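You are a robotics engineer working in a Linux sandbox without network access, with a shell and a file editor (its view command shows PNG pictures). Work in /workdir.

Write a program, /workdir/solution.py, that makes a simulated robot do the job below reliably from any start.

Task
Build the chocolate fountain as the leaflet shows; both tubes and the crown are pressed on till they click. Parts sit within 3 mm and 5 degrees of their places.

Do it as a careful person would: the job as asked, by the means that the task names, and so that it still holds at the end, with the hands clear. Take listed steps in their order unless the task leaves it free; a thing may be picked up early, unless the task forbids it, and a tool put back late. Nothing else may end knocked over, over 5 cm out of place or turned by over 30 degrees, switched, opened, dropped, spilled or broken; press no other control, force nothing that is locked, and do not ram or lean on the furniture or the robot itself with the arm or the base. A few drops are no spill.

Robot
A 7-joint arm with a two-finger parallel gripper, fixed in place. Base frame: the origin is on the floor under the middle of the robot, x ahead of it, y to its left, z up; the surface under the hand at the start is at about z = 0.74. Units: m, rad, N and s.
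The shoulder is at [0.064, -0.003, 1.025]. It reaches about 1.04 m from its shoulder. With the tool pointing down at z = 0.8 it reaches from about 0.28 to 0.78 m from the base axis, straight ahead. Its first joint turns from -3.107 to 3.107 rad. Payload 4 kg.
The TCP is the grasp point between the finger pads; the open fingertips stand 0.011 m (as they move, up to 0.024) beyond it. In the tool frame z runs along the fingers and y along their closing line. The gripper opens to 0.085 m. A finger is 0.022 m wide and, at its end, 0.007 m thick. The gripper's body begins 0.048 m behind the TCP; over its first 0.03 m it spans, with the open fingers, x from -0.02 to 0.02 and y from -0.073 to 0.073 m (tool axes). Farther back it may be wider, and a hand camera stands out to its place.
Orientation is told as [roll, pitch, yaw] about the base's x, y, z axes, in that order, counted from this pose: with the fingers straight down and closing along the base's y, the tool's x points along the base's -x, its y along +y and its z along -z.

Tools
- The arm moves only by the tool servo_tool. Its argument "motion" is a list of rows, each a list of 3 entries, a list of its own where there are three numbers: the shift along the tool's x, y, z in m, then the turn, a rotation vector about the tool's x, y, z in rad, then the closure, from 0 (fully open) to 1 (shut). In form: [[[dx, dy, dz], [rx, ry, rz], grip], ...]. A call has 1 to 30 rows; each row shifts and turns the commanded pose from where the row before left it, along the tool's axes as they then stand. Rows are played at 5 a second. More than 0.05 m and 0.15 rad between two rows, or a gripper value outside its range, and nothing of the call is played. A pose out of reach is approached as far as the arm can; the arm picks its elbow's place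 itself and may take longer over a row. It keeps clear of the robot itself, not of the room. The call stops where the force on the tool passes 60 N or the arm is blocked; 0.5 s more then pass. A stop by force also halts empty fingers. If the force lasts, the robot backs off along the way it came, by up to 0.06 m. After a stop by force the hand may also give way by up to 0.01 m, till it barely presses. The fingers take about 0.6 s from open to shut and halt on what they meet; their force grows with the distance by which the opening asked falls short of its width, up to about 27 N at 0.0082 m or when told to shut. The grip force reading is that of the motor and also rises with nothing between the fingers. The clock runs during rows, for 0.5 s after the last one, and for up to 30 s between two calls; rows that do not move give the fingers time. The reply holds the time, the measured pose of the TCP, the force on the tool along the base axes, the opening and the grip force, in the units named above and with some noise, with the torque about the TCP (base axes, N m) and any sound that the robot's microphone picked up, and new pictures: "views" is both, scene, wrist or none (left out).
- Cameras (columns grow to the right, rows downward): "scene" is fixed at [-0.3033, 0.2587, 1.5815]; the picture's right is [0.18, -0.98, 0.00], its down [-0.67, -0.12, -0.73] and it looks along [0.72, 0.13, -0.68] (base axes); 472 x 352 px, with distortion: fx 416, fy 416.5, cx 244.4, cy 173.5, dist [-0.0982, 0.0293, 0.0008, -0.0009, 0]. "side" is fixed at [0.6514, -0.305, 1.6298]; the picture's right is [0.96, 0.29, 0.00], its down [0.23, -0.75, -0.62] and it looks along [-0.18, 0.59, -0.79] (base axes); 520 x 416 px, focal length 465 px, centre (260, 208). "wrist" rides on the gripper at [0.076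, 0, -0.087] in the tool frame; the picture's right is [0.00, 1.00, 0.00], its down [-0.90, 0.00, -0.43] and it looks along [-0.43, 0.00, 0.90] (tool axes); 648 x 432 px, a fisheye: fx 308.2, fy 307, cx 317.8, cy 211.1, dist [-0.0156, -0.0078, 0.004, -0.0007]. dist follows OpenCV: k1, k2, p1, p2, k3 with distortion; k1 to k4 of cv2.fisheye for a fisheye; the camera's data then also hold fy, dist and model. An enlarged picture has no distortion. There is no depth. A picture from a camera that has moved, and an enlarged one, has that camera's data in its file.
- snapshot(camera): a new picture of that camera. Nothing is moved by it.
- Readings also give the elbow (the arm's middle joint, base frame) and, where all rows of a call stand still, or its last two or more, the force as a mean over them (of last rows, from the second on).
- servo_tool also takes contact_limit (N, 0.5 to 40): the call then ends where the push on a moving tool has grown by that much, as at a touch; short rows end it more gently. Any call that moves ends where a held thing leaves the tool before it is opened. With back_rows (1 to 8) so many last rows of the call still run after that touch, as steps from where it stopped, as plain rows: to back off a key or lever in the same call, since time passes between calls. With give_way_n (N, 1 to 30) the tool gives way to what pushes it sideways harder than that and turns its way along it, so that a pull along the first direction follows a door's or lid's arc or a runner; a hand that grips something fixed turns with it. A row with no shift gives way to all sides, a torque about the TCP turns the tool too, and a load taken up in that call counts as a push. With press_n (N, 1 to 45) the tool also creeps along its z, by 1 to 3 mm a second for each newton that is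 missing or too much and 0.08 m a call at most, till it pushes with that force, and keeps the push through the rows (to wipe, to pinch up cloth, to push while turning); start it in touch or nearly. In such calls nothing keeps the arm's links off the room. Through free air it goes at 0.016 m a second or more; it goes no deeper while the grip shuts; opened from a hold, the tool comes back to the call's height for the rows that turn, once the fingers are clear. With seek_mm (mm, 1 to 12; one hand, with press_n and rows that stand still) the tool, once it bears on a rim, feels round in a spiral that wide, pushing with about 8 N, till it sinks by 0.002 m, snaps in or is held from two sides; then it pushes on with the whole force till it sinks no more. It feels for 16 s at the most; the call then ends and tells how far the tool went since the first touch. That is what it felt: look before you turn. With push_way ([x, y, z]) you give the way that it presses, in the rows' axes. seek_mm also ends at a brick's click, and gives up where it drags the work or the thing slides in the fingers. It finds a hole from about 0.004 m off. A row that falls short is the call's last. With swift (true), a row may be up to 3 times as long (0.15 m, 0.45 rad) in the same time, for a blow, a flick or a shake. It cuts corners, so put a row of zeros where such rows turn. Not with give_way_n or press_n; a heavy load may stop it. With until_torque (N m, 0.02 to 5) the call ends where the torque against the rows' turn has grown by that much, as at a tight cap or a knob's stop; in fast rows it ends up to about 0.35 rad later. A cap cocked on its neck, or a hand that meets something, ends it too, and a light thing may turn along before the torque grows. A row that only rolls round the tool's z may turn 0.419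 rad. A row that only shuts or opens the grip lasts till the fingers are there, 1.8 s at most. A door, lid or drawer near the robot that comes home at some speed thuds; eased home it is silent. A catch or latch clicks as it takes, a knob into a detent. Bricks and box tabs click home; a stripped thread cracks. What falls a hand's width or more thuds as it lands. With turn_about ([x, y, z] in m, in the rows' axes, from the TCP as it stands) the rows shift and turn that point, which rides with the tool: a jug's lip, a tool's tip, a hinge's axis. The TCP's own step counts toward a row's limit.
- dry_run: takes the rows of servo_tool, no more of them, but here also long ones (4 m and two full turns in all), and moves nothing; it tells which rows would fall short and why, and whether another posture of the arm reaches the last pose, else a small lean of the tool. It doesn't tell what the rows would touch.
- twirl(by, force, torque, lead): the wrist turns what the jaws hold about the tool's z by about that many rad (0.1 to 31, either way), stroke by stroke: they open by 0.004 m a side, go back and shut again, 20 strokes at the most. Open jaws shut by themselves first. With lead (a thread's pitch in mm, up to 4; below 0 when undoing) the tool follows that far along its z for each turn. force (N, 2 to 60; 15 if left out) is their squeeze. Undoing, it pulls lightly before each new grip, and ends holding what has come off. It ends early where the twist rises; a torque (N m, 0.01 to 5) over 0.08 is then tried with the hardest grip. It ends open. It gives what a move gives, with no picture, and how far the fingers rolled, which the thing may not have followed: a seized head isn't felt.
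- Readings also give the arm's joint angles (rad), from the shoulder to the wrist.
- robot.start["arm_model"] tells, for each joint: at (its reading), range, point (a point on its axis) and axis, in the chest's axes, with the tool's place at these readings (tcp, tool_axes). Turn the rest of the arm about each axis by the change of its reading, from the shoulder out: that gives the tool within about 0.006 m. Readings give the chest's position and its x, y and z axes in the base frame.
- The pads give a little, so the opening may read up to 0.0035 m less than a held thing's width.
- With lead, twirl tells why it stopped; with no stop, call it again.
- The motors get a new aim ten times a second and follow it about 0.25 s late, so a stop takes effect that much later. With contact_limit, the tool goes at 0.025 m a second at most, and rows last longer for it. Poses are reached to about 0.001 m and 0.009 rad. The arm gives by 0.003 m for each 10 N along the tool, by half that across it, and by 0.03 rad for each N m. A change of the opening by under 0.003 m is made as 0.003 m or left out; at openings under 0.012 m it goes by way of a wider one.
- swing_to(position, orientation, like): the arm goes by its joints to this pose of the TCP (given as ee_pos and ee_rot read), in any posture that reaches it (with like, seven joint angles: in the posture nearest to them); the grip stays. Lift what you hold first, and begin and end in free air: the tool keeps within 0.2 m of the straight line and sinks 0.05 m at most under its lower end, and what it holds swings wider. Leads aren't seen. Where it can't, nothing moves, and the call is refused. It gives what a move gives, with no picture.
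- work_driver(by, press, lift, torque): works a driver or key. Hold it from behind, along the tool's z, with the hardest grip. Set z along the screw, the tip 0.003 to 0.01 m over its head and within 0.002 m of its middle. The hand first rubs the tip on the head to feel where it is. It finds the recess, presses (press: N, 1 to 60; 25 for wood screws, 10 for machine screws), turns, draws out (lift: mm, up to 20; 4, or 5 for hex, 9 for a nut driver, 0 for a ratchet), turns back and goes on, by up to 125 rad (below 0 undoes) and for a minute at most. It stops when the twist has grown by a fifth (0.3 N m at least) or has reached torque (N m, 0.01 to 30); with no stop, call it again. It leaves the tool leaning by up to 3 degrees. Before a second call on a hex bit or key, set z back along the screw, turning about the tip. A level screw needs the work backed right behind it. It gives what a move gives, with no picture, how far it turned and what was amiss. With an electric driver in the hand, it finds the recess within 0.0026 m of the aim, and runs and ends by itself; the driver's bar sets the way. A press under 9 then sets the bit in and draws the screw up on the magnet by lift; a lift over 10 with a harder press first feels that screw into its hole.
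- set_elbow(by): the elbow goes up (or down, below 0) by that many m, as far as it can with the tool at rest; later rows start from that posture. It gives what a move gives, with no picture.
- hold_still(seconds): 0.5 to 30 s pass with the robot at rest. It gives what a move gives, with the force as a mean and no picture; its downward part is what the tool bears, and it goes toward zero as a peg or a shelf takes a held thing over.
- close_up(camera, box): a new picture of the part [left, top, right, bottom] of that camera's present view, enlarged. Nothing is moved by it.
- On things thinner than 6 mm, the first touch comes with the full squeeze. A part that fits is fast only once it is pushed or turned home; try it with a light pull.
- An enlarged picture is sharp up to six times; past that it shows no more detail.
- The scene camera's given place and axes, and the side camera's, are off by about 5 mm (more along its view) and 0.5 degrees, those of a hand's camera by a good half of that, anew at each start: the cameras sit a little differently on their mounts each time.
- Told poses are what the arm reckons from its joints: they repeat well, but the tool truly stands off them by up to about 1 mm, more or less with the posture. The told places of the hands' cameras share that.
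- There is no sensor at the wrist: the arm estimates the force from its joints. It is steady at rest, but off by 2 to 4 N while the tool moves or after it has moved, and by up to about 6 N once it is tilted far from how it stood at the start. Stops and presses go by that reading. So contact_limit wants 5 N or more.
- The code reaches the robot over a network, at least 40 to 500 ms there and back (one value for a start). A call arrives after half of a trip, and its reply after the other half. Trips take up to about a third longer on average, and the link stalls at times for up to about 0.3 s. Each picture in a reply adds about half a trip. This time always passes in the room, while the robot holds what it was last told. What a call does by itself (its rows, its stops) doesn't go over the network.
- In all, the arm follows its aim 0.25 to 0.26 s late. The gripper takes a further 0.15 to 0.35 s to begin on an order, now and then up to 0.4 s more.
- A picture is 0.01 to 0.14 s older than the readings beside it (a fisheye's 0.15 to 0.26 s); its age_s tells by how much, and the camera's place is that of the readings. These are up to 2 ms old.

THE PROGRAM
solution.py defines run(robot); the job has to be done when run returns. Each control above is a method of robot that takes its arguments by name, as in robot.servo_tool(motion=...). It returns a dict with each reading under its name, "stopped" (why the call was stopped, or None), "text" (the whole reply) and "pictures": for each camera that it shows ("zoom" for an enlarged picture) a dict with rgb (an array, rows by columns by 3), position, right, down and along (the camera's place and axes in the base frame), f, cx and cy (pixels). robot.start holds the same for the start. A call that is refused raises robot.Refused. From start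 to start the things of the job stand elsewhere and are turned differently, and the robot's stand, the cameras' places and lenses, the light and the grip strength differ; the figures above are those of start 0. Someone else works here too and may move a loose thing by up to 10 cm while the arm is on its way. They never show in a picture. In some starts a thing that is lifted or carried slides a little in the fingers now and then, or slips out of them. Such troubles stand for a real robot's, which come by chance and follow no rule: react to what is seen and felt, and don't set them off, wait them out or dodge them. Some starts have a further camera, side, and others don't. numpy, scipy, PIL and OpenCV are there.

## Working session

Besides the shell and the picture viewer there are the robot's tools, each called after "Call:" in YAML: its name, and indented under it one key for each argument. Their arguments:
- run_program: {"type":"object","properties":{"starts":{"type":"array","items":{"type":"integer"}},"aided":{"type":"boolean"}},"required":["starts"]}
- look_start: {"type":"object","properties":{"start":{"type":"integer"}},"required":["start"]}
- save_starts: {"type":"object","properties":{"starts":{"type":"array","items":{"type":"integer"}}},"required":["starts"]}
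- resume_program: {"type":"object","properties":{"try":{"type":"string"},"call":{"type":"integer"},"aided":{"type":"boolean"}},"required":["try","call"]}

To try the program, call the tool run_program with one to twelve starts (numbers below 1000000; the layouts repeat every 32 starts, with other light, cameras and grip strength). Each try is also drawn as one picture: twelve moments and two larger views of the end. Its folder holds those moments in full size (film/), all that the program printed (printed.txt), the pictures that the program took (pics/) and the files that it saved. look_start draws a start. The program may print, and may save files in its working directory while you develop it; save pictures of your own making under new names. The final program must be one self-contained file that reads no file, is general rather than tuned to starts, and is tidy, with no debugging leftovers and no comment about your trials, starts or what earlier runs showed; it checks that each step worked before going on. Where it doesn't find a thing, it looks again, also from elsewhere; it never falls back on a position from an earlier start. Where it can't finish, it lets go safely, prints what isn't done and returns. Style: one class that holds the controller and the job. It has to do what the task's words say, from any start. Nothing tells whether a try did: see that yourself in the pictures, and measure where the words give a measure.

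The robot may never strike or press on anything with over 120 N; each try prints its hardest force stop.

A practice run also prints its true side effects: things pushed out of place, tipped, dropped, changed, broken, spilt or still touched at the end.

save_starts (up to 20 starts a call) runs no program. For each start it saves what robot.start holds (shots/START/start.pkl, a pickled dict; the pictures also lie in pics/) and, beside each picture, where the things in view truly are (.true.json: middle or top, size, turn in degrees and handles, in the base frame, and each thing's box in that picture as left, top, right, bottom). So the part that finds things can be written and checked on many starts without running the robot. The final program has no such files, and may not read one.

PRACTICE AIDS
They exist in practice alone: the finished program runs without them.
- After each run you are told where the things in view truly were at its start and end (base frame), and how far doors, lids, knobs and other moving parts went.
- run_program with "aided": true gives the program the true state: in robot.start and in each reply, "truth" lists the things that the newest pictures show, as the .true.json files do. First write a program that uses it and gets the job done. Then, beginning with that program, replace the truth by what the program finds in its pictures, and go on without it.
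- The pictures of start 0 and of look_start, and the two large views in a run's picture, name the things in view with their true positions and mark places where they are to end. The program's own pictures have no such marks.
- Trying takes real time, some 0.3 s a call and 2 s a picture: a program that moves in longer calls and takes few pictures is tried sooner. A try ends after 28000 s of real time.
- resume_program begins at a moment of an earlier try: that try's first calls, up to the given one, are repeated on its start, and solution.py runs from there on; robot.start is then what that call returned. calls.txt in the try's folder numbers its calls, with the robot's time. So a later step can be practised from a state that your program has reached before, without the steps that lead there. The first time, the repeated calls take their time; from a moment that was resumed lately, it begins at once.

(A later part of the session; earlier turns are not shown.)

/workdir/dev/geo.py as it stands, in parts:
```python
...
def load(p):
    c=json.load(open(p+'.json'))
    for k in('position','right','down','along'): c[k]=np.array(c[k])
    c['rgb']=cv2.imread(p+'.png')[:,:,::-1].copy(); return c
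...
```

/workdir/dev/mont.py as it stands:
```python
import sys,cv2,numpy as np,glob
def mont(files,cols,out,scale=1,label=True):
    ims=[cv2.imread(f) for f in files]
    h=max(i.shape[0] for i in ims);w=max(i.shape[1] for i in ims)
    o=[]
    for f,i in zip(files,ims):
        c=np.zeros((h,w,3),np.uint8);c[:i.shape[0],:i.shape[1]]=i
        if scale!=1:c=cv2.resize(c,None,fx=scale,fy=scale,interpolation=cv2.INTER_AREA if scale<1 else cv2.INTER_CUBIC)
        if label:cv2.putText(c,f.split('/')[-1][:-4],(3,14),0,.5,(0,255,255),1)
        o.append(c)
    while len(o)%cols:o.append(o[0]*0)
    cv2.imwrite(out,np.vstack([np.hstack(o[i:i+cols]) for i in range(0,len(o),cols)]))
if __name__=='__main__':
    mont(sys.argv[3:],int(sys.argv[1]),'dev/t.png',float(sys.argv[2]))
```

View /workdir/dev/t.png

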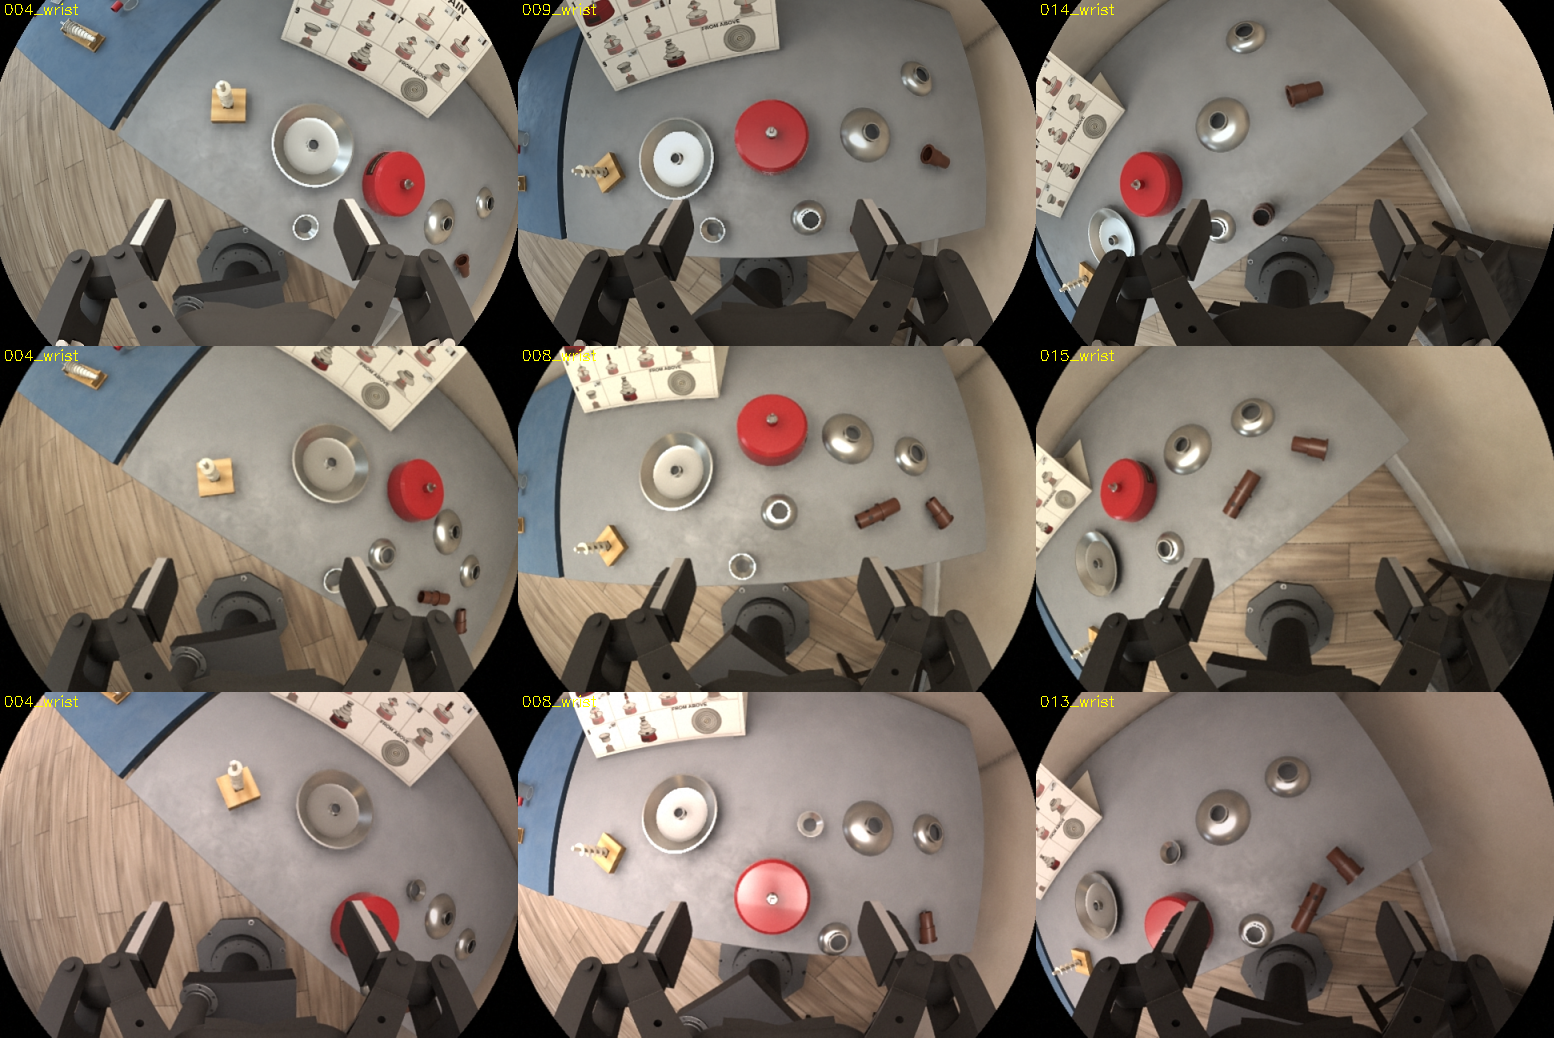

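```bash
cd /workdir; python dev/mont.py 7 0.35 $(ls runs/010_start99/pics/*_zoom.png) $(ls runs/010_start103/pics/*_zoom.png) $(ls runs/010_start106/pics/*_zoom.png)
```

```text
(no output)
```

View /workdir/dev/t.png

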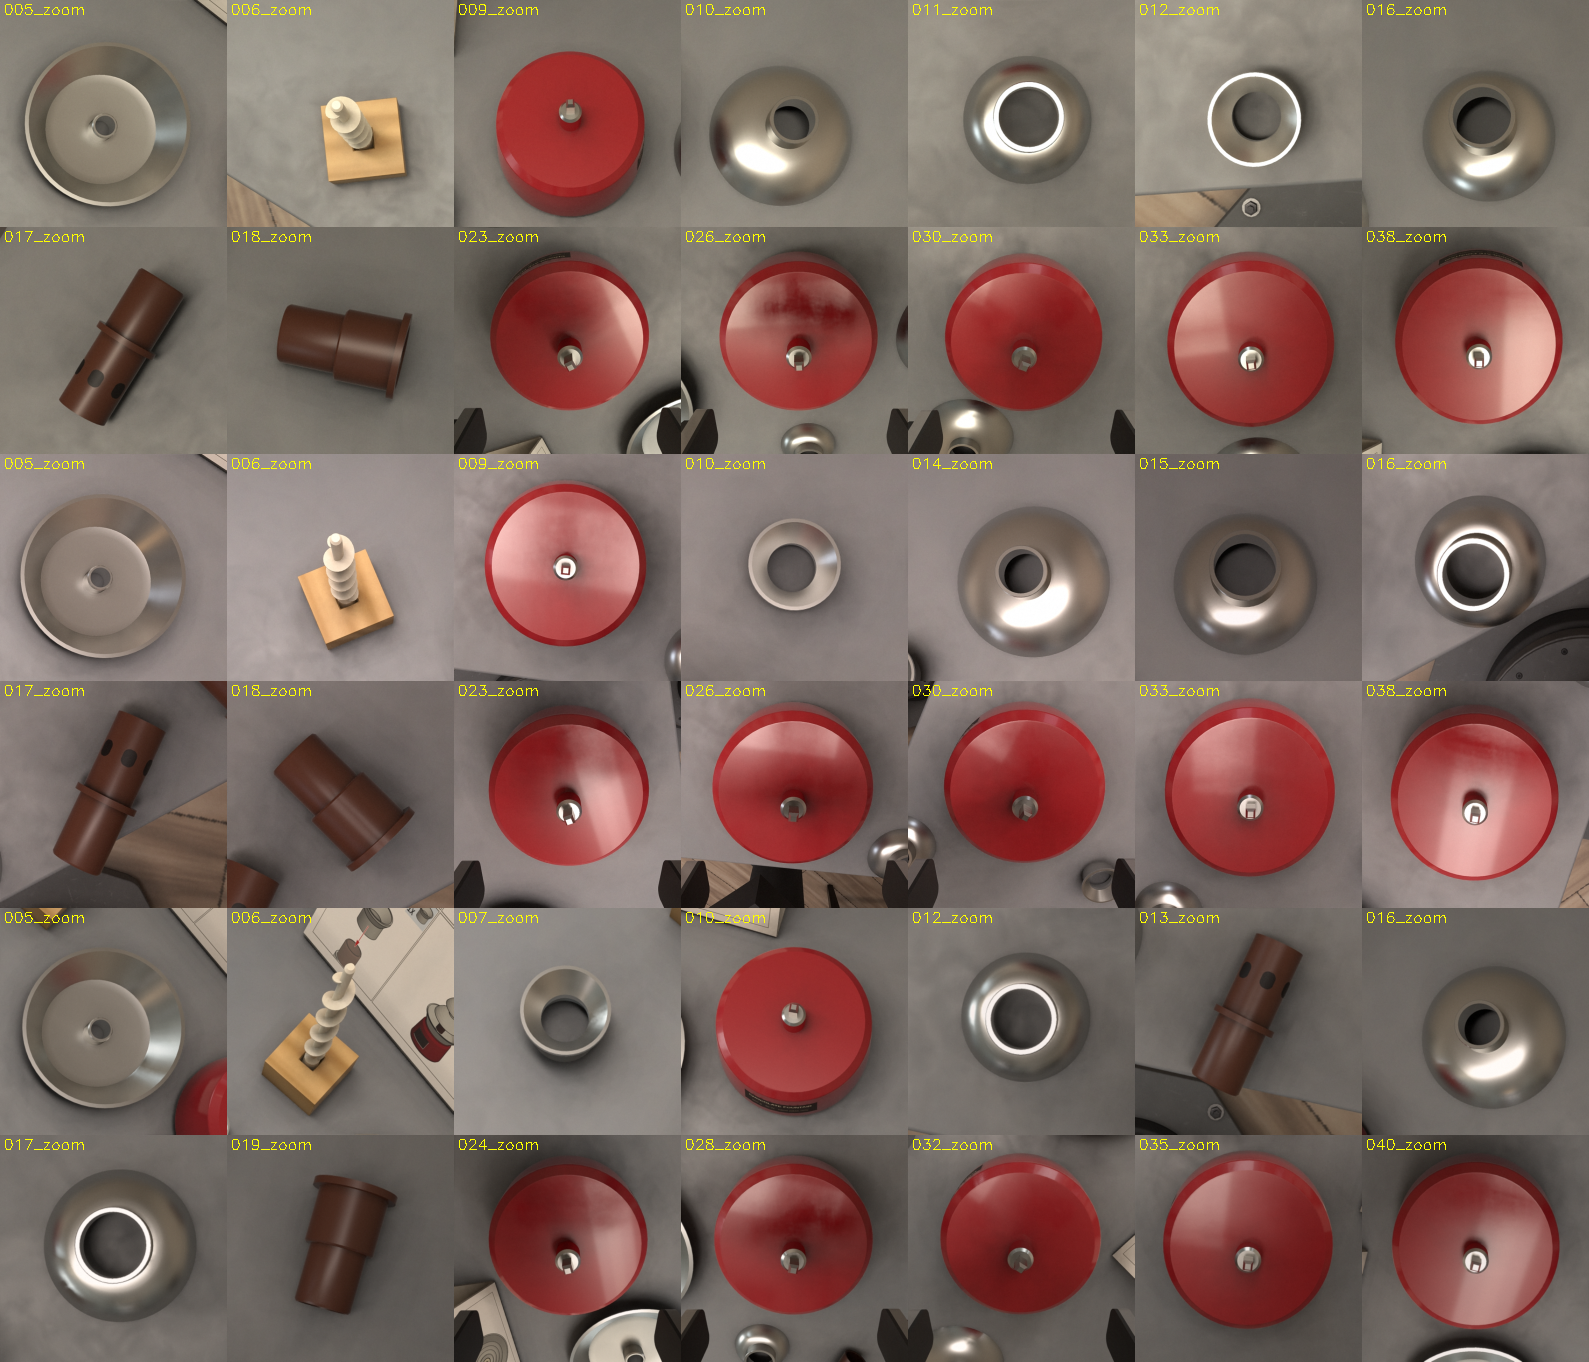

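```bash
cd /workdir; python -c "
import pickle,numpy as np
for k in (0,5):
    s=pickle.load(open(f'shots/{k}/start.pkl','rb'))
    print(s.keys()); print(s['arm_model'])
"; cat runs/009_start0/calls.txt | tail -20 | cut -c1-200; grep -h "^swing" runs/010_start99/printed.txt | cut -c1-220; python - <<'E'
import json,glob
print(json.load(open('/workdir/shots/1/pics/000_side.true.json')))
E
```

```text
dict_keys(['stopped', 'text', 't', 'ee_pos', 'ee_rot', 'ft_force', 'moment', 'finger_gap', 'grip_force', 'joint angles', 'elbow', 'chest position', 'chest axes', 'pictures', 'arm_model'])
{'at': [0.96848, 0.29444, -0.04294, 1.53711, 0.0103, 1.31127, 2.13175], 'range': [[-3.05433, 3.05433], [-2.19911, 2.19911], [-3.05433, 3.05433], [0.03491, 2.53073], [-3.05433, 3.05433], [-2.04204, 2.04204], [-3.05433, 3.05433]], 'point': [[0.06, 0.0, -0.1284], [0.0644, -0.003, 0.0], [0.1043, 0.0436, 0.2013], [0.1335, 0.0974, 0.4027], [0.2347, 0.2716, 0.3491], [0.2887, 0.3585, 0.3219], [0.2881, 0.3587, 0.1544]], 'axis': [[0.0, 0.0, 1.0], [-0.8241, 0.5665, 0.0], [-0.1644, -0.2391, -0.957], [-0.8466, 0.5322, 0.0124], [-0.5115, -0.8198, 0.2576], [-0.848, 0.53, 0.0025], [0.0026, -0.0006, 1.0]], 'slides': [False, False, False, False, False, False, False], 'tcp': [0.2878, 0.3588, 0.0124], 'tool_axes': [[-1.0, -0.0024, 0.0026], [-0.0024, 1.0, 0.0006], [-0.0026, 0.0006, -1.0]]}
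dict_keys(['stopped', 'text', 't', 'ee_pos', 'ee_rot', 'ft_force', 'moment', 'finger_gap', 'grip_force', 'joint angles', 'elbow', 'chest position', 'chest axes', 'pictures', 'arm_model'])
{'at': [0.47787, 0.466, -0.21101, 1.3069, 0.09564, 1.37672, 2.45673], 'range': [[-3.05433, 3.05433], [-2.19911, 2.19911], [-3.05433, 3.05433], [0.03491, 2.53073], [-3.05433, 3.05433], [-2.04204, 2.04204], [-3.05433, 3.05433]], 'point': [[0.06, 0.0, -0.1284], [0.0625, -0.0048, 0.0], [0.1493, 0.033, 0.1879], [0.2293, 0.0815, 0.3765], [0.3838, 0.216, 0.3373], [0.4642, 0.2819, 0.317], [0.4643, 0.2823, 0.1496]], 'axis': [[0.0, 0.0, 1.0], [-0.4599, 0.888, 0.0], [-0.399, -0.2066, -0.8934], [-0.6159, 0.7822, 0.0941], [-0.7599, -0.6213, 0.1911], [-0.6329, 0.7742, 0.0004], [-0.0011, -0.0014, 1.0]], 'slides': [False, False, False, False, False, False, False], 'tcp': [0.4644, 0.2825, 0.0075], 'tool_axes': [[-1.0, -0.0005, -0.0011], [-0.0005, 1.0, 0.0014], [0.0011, 0.0014, -1.0]]}
79 136.9 s servo_tool
80 138.9 s servo_tool
81 140.8 s servo_tool
82 141.7 s servo_tool
83 142.7 s servo_tool
84 146.8 s servo_tool
85 149.1 s servo_tool
86 149.3 s snapshot
87 151.3 s servo_tool
88 153.1 s servo_tool
89 153.3 s snapshot
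90 153.6 s close_up
91 155.0 s servo_tool
92 158.7 s servo_tool
93 160.8 s servo_tool
94 161.7 s servo_tool
95 161.9 s close_up
96 165.1 s servo_tool
97 165.9 s servo_tool
98 166.1 s close_up
swing [0.1601 0.4182 1.13  ] -> [0.1603, 0.4182, 1.13] roterr 0.0067 None [1.281, -0.063, -0.047, 1.768, -0.005, 0.948, 0.016] t 7.8
swing [0.3819 0.2851 1.13  ] -> [0.382, 0.2845, 1.1297] roterr 0.0065 None [0.754, -0.068, 0.033, 1.772, 0.0, 0.946, 0.0] t 11.0
swing [0.4872 0.049  1.13  ] -> [0.4871, 0.0487, 1.13] roterr 0.0006 None [0.08, -0.063, -0.026, 1.766, -0.007, 0.951, 0.01] t 14.9
{'time_s': 0.0, 'things': [{'name': 'fountain base', 'centre': [0.502, 0.332, 0.789], 'size': [0.15, 0.15, 0.098], 'yaw': -45.0, 'tilt': 0, 'foot_top_z': [0.74, 0.838], 'box': [238, 207, 301, 263]}, {'name': 'steel basin', 'centre': [0.366, 0.498, 0.754], 'size': [0.172, 0.172, 0.028], 'yaw': -42.0, 'tilt': 0, 'foot_top_z': [0.74, 0.768], 'box': [165, 258, 249, 319]}, {'name': 'white auger', 'centre': [0.193, 0.455, 0.814], 'size': [0.025, 0.025, 0.133], 'yaw': -33.0, 'tilt': 0, 'foot_top_z': [0.748, 0.881], 'box': [235, 308, 251, 359]}, {'name': 'large tier', 'centre': [0.705, 0.266, 0.757], 'size': [0.124, 0.124, 0.034], 'yaw': 127.0, 'tilt': 0, 'foot_top_z': [0.74, 0.774], 'box': [253, 179, 298, 206]}, {'name': 'medium tier', 'centre': [0.725, 0.01, 0.756], 'size': [0.1, 0.1, 0.031], 'yaw': -86.0, 'tilt': 0, 'foot_top_z': [0.74, 0.771], 'box': [341, 165, 376, 188]}, {'name': 'small tier', 'centre': [0.629, 0.407, 0.754], 'size': [0.076, 0.076, 0.028], 'yaw': 130.0, 'tilt': 0, 'foot_top_z': [0.74, 0.768], 'box': [215, 202, 244, 225]}, {'name': 'long tube', 'centre': [0.506, 0.165, 0.76], 'size': [0.041, 0.041, 0.098], 'yaw': -135.0, 'tilt': 86, 'foot_top_z': [0.736, 0.784], 'box': [315, 212, 357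, 240]}, {'name': 'stepped tube', 'centre': [0.61, 0.143, 0.76], 'size': [0.048, 0.048, 0.07], 'yaw': 86.0, 'tilt': 97, 'foot_top_z': [0.732, 0.788], 'box': [315, 189, 345, 209]}, {'name': 'steel crown', 'centre': [0.281, 0.354, 0.752], 'size': [0.052, 0.052, 0.024], 'yaw': 180.0, 'tilt': 0, 'foot_top_z': [0.74, 0.764], 'box': [272, 297, 298, 323]}, {'name': 'auger stand', 'centre': [0.193, 0.455, 0.752], 'size': [0.07, 0.07, 0.024], 'yaw': -33.0, 'tilt': 0, 'foot_top_z': [0.74, 0.764], 'box': [218, 333, 269, 383]}]}
```

```bash
cd /workdir; ls runs/006_start0/pics | grep png | tr '\n' ' '; ls runs/009_start0/pics | grep png | tr '\n' ' '; python dev/mont.py 4 0.62 runs/005_start14/pics/0{05,10,11,12,40,41,46,47}_zoom.png
```

```text
000_scene.png 000_side.png 000_wrist.png 004_zoom.png 007_zoom.png 008_wrist.png 009_wrist.png 010_wrist.png 012_wrist.png 013_wrist.png 022_wrist.png 024_wrist.png 027_wrist.png 030_wrist.png 031_side.png 035_wrist.png 038_wrist.png 040_wrist.png 041_side.png 045_side.png 048_wrist.png 050_wrist.png 053_wrist.png 054_side.png 055_zoom.png 062_wrist.png 066_wrist.png 069_wrist.png 072_side.png 090_side.png 091_wrist.png 092_wrist.png 093_side.png 094_zoom.png 102_wrist.png 105_wrist.png 108_wrist.png 109_wrist.png 110_side.png 111_wrist.png 113_wrist.png 114_side.png 115_zoom.png 121_zoom.png 124_zoom.png 
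```

View /workdir/dev/t.png

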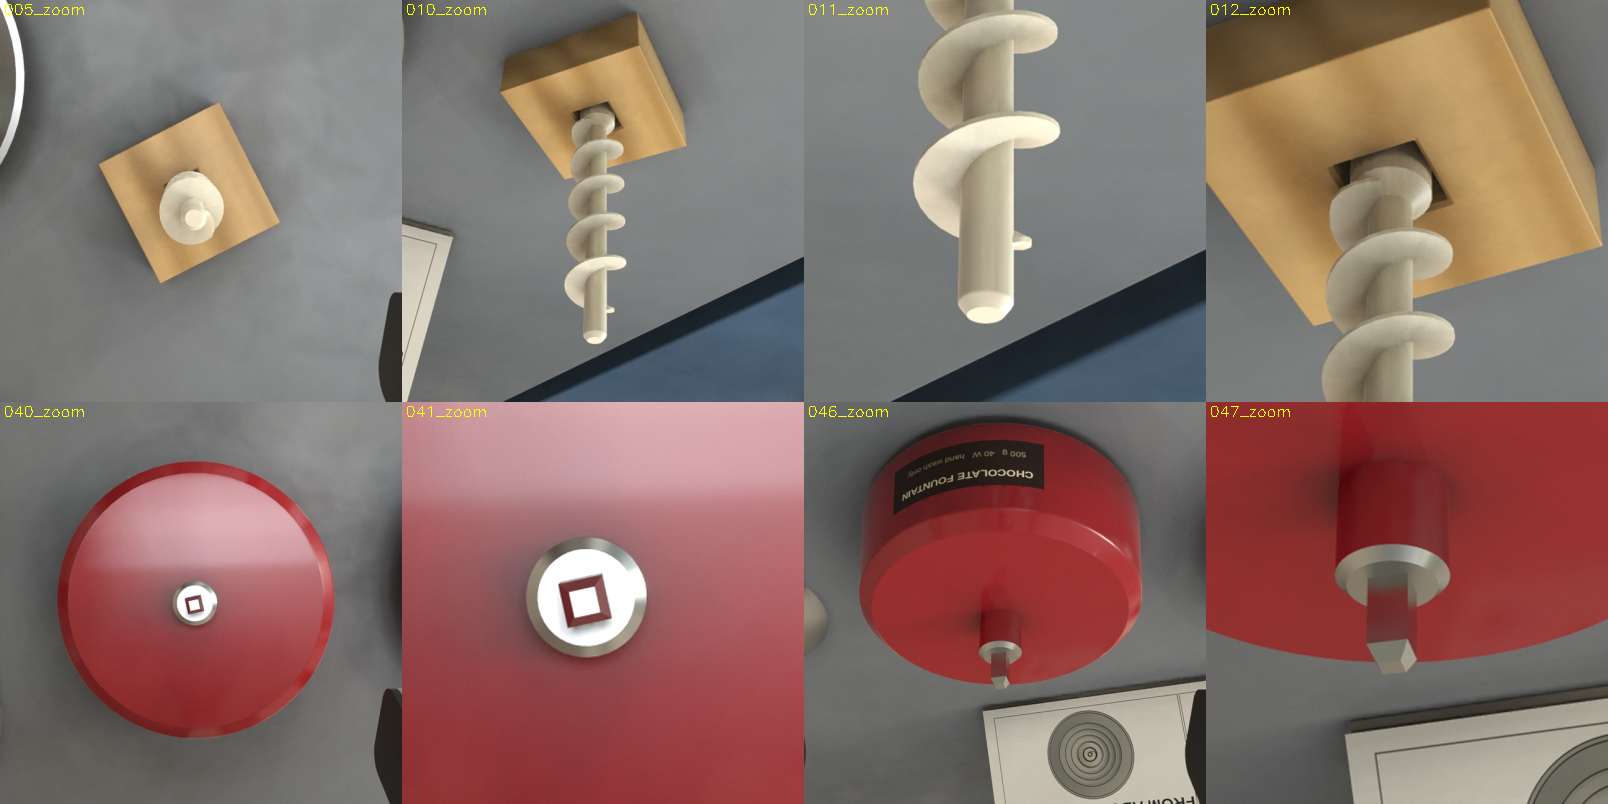

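```bash
cd /workdir; python dev/mont.py 3 0.8 runs/006_start0/pics/{013,035}_wrist.png runs/009_start0/pics/{038,066,105,108}_wrist.png
```

```text
[ WARN:0@0.027] global loadsave.cpp:275 findDecoder imread_('runs/009_start0/pics/038_wrist.png'): can't open/read file: check file path/integrity
Traceback (most recent call last):
  File "/workdir/dev/mont.py", line 14, in <module>
    mont(sys.argv[3:],int(sys.argv[1]),'dev/t.png',float(sys.argv[2]))
    ~~~~^^^^^^^^^^^^^^^^^^^^^^^^^^^^^^^^^^^^^^^^^^^^^^^^^^^^^^^^^^^^^^
  File "/workdir/dev/mont.py", line 4, in mont
    h=max(i.shape[0] for i in ims);w=max(i.shape[1] for i in ims)
  File "/workdir/dev/mont.py", line 4, in <genexpr>
    h=max(i.shape[0] for i in ims);w=max(i.shape[1] for i in ims)
          ^^^^^^^
AttributeError: 'NoneType' object has no attribute 'shape'
```

View /workdir/dev/t.png

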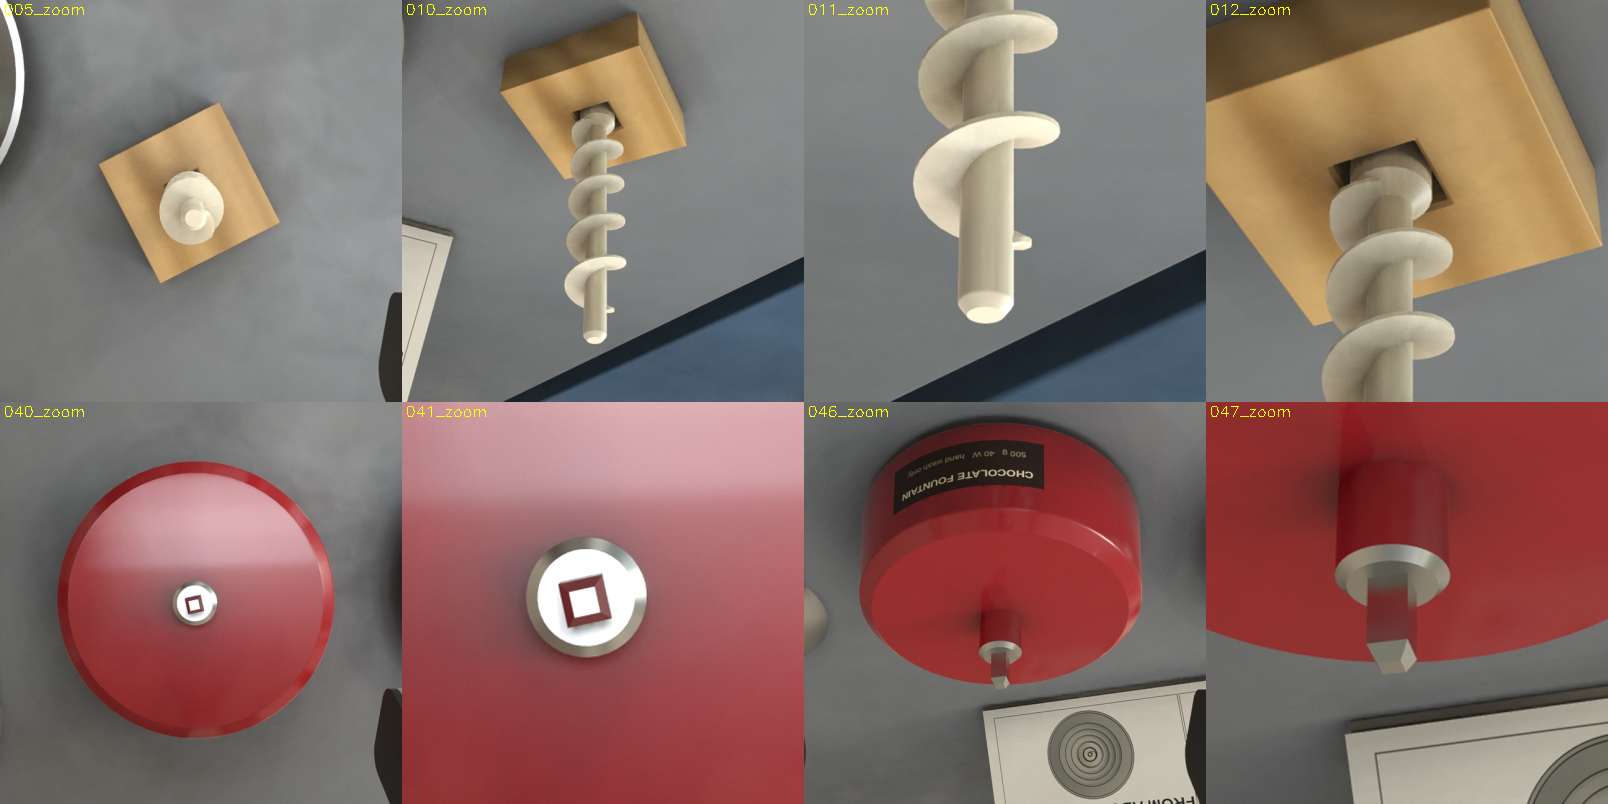

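```bash
cd /workdir; python dev/mont.py 3 0.7 runs/006_start0/pics/{013,035}_wrist.png runs/009_start0/pics/{066,105,108,113}_wrist.png
```

```text
(no output)
```

View /workdir/dev/t.png

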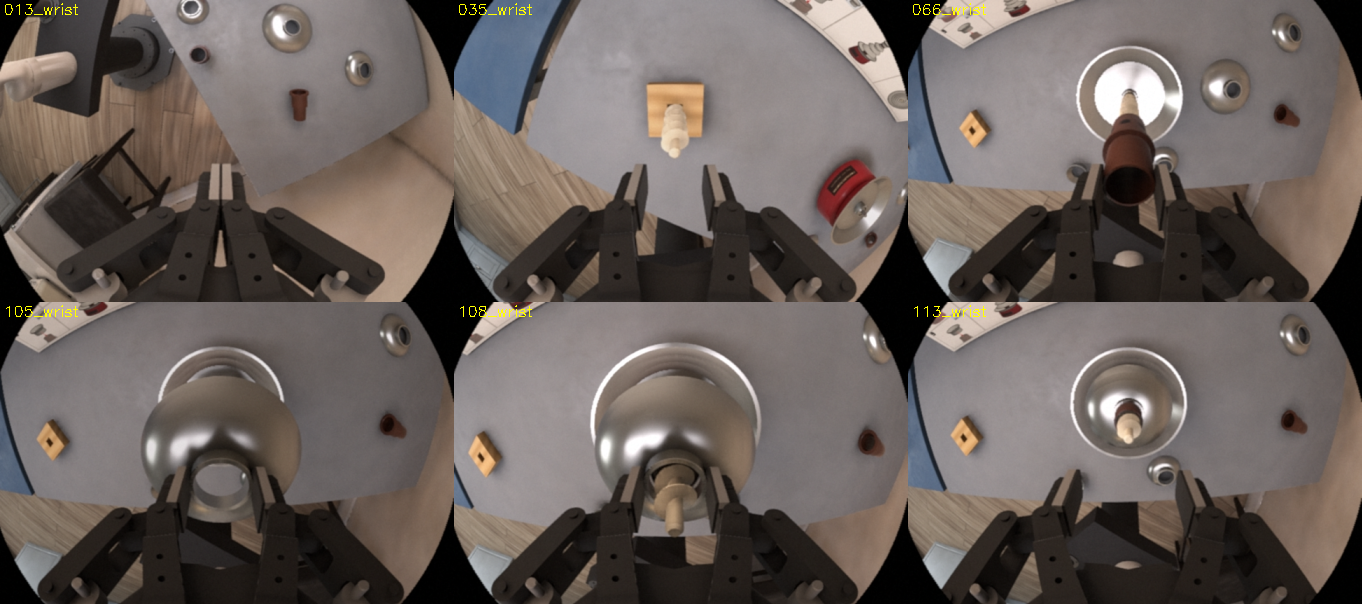

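```bash
cd /workdir; python - <<'E'
import pickle,sys
sys.path.insert(0,'dev')
xc,X,per=pickle.load(open('dev/meas.pkl','rb'))
print(xc)
for n in X: print(n,X[n].round(2))
E
sed -n 1,40p dev/meas.py | cut -c1-420; python - <<'E'
import json,glob,numpy as np
for k in range(0,32):
    T={}
    for f in glob.glob(f'/workdir/shots/{k}/pics/*.true.json'):
        for t in json.load(open(f))['things']: T[t['name']]=t
    l=T.get('fountain leaflet'); b=T['fountain base']
    if l:
        c=l['centre']; az=np.degrees(np.arctan2(c[1],c[0]-.06)); print(k,c,l['size'],l['yaw'],'az %.0f r %.2f'%(az,np.hypot(c[0]-.06,c[1])),'rel %.0f'%((l['yaw']-az+180)%360-180),'base az %.0f'%np.degrees(np.arctan2(b['centre'][1],b['centre'][0]-.06)))
E
python -c "
import json;t=json.load(open('/workdir/runs/010_start96/log.json'));print(t['truth'].keys(),t['log'])"
```

```text
[ 2.42998487 -0.0447775  -0.75035424  0.14419882  0.98710829 -0.46675318]
base [-8.700e-01  4.000e-02 -1.000e-02  0.000e+00  0.000e+00  6.981e+01
  6.761e+01  5.113e+01  6.016e+01  1.001e+01  7.975e+01  8.030e+00
  8.181e+01]
basin [-2.000e-02  7.000e-01  3.000e-02  0.000e+00 -0.000e+00  8.187e+01
  6.028e+01  4.110e+00  1.349e+01  1.859e+01  1.230e+01  2.010e+01
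  1.054e+01]
crown [-0.65 -0.42 -0.16  0.   -0.   23.91 14.01 13.98 20.   11.77 22.01]
large [ 6.000e-02 -4.000e-02 -2.000e-02 -0.000e+00  0.000e+00  1.998e+01
  1.694e+01  2.195e+01  2.074e+01]
medium [-0.79  0.31  0.07  0.   -0.   23.65 20.54 19.04 17.8 ]
small [-0.85 -0.21 -0.06 -0.   -0.   20.03 16.91 16.02 14.88]
stepped [-0.29 -0.77  0.47 -0.65  0.21  4.01 19.89 38.06 16.49 36.37 15.5  14.92
 68.5 ]
long [-0.95 -0.77  0.29  0.46 -0.32 16.42 51.97 55.99 15.5  14.04 96.5 ]
import sys; sys.path.insert(0,'dev')
from geo import *
D='runs/005_start14/pics/%03d_zoom'
# name: params, profile fn, sharp, pose, pics
def dome(R,r,z0,z1,n=4):
    return [(R-(R-r)*t, z0+(z1-z0)*(1-(1-t)**2)) for t in np.linspace(0,1,n+1)[1:-1]]
M={}
M['base']=(dict(rt=67,zs=52,zt=60,rh=9.5,zh=77.5,rh2=7.5,zh2=80),lambda q:[(0,0),(75,0),(75,q['zs']),(q['rt'],q['zt']),(q['rh'],q['zt']),(q['rh'],q['zh']),(q['rh2'],q['zh2']),(0,q['zh2'])],[2,3,5,6],[.4,.316,.74],None,[40,41,46,47])
M['basin']=(dict(ri=82,rf=60,zf=3,rc=13.2,zc=18.5,rc2=12,zc2=20,rb=10.3),lambda q:[(q['rb'],0),(62,0),(86,26),(86,28),(q['ri'],28),(q['rf'],q['zf']),(q['rc'],q['zf']),(q['rc'],q['zc']),(q['rc2'],q['zc2']),(q['rb'],q['zc2'])],[3,4,5,6,7,8,9],[.255,.453,.74],None,[17,18,23,24])
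M['crown']=(dict(ri=24,rb=14,zb=14,ro=18.5,zo=12,zl=22.5),lambda q:[(16,0),(q['ro'],0),(q['ro'],q['zo']),(26,q['zl']),(26,24),(q['ri'],24),(q['rb'],q['zb']),(q['rb'],10),(16,10)],[1,3,4,5,6],[.279,.223,.74],None,[29,35])
for n,R,H,ro,ri,c,p in(('large',62,34,20.3,17.3,[.575,.235,.74],[52,57]),('medium',50,31,24,21,[.791,.141,.74],[62,67]),('small',38,28,20.3,17.3,[.471,.061,.74],[72,77])):
    M[n]=(dict(ro=ro,ri=ri,zo=H-12,zi=H-15),lambda q,R=R,H=H:[(R-1,0),(R,0)]+dome(R,q['ro'],0,q['zo'])+[(q['ro'],q['zo']),(q['ro'],H-.4),(q['ro']-.4,H),(q['ri'],H),(q['ri'],q['zi'])],[1,5,6,8,9],c,None,p)
M['stepped']=(dict(zf=4,r1=19.6,z1=37,r2=16,z2=38,r3=15,ri=13.8,z3=68.5),lambda q:[(16,0),(24,0),(24,q['zf']),(q['r1'],q['zf']),(q['r1'],q['z1']),(q['r1']-1,q['z2']),(q['r2'],q['z2']),(q['r2'],q['z3']),(q['r3'],70),(q['ri'],70),(q['ri'],20),(16,20)],[1,2,3,4,6,9],[.629,.06,.76],(165,97,.035),[82,88])
M['long']=(dict(r=16,z1=54,z2=58,r3=15,ri=13.8,z3=96.5),lambda q:[(q['ri'],0),(q['r'],0),(q['r'],q['z1']),(20.5,q['z1']),(20.5,q['z2']),(q['r'],q['z2']),(q['r'],q['z3']),(q['r3'],98),(q['ri'],98)],[1,3,4,5,8],[.715,-.018,.76],(28,86,.049),[93,98])
cams={i:load(D%i) for m in M.values() for i in m[5]}
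for c in cams.values(): c['f32']=cv2.GaussianBlur(c['rgb'].astype(np.float32),(0,0),1.0)
def axisR(az,tilt): return Rot.from_euler('ZY',[az,tilt],degrees=True).as_matrix()
def camfix(c,x):
    Rc=np.c_[c['right'],c['down'],c['along']]; R2=Rc@Rot.from_rotvec(x[3:6]*1e-3*3).as_matrix()
    d=dict(c);d['position']=c['position']+Rc@x[:3]*1e-3;d['right'],d['down'],d['along']=R2.T;return d
X={}
for n,m in M.items(): X[n]=np.r_[np.zeros(5),list(m[0].values())]
AZ={'stepped':165-1e-9,'long':28}
def geom(n,x,c):
    m=M[n];q=dict(zip(m[0],x[5:]));prof=np.array(m[1](q),float)*1e-3
    o=np.array(m[3])+x[:3]*1e-3;R=np.eye(3)
    if m[4]: R=axisR(AZ[n]+x[3],m[4][1]+x[4]);o=o-R[:,2]*m[4][2]
    C=(c['position']-o)@R
    P,T,O,I=samples(prof,m[2],C)
    return P@R.T+o,T@R.T,(prof,P+O*1e-4,C),I
def draw(xc):
    for n in M:
        for i in M[n][5]:
            c=camfix(cams[i],xc);P,T,h,I=geom(n,X[n],c);v=~hidden(*h);im=c['rgb'][:,:,::-1].copy()
            for u in project(c,P[v]): cv2.circle(im,tuple(int(a*8) for a in u),10,(0,255,0),-1,cv2.LINE_AA,3)
            cv2.imwrite('dev/o_%03d.png'%i,im)
if __name__=='__main__':
    xc=np.zeros(6)
    # azimuth convention of the tubes by brute force
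    for n in AZ:
14 [0.432, 0.634, 0.873] [0.42, 0.193, 0.265] -31.0 az 60 r 0.74 rel -91 base az 43
18 [0.495, 0.629, 0.873] [0.42, 0.193, 0.265] -33.0 az 55 r 0.76 rel -88 base az 39
27 [0.432, 0.7, 0.873] [0.42, 0.193, 0.265] -62.0 az 62 r 0.79 rel -124 base az 43
dict_keys(['fountain base', 'steel basin', 'white auger', 'large tier', 'medium tier', 'small tier', 'long tube', 'stepped tube', 'steel crown', 'auger stand', 'fountain leaflet']) ['steel basin', 'white auger', 'steel crown', 'fountain base', 'small tier', 'large tier', 'medium tier', 'long tube', 'stepped tube', 'cal', 'cal', 'cal', 'cal', 'cal']
```

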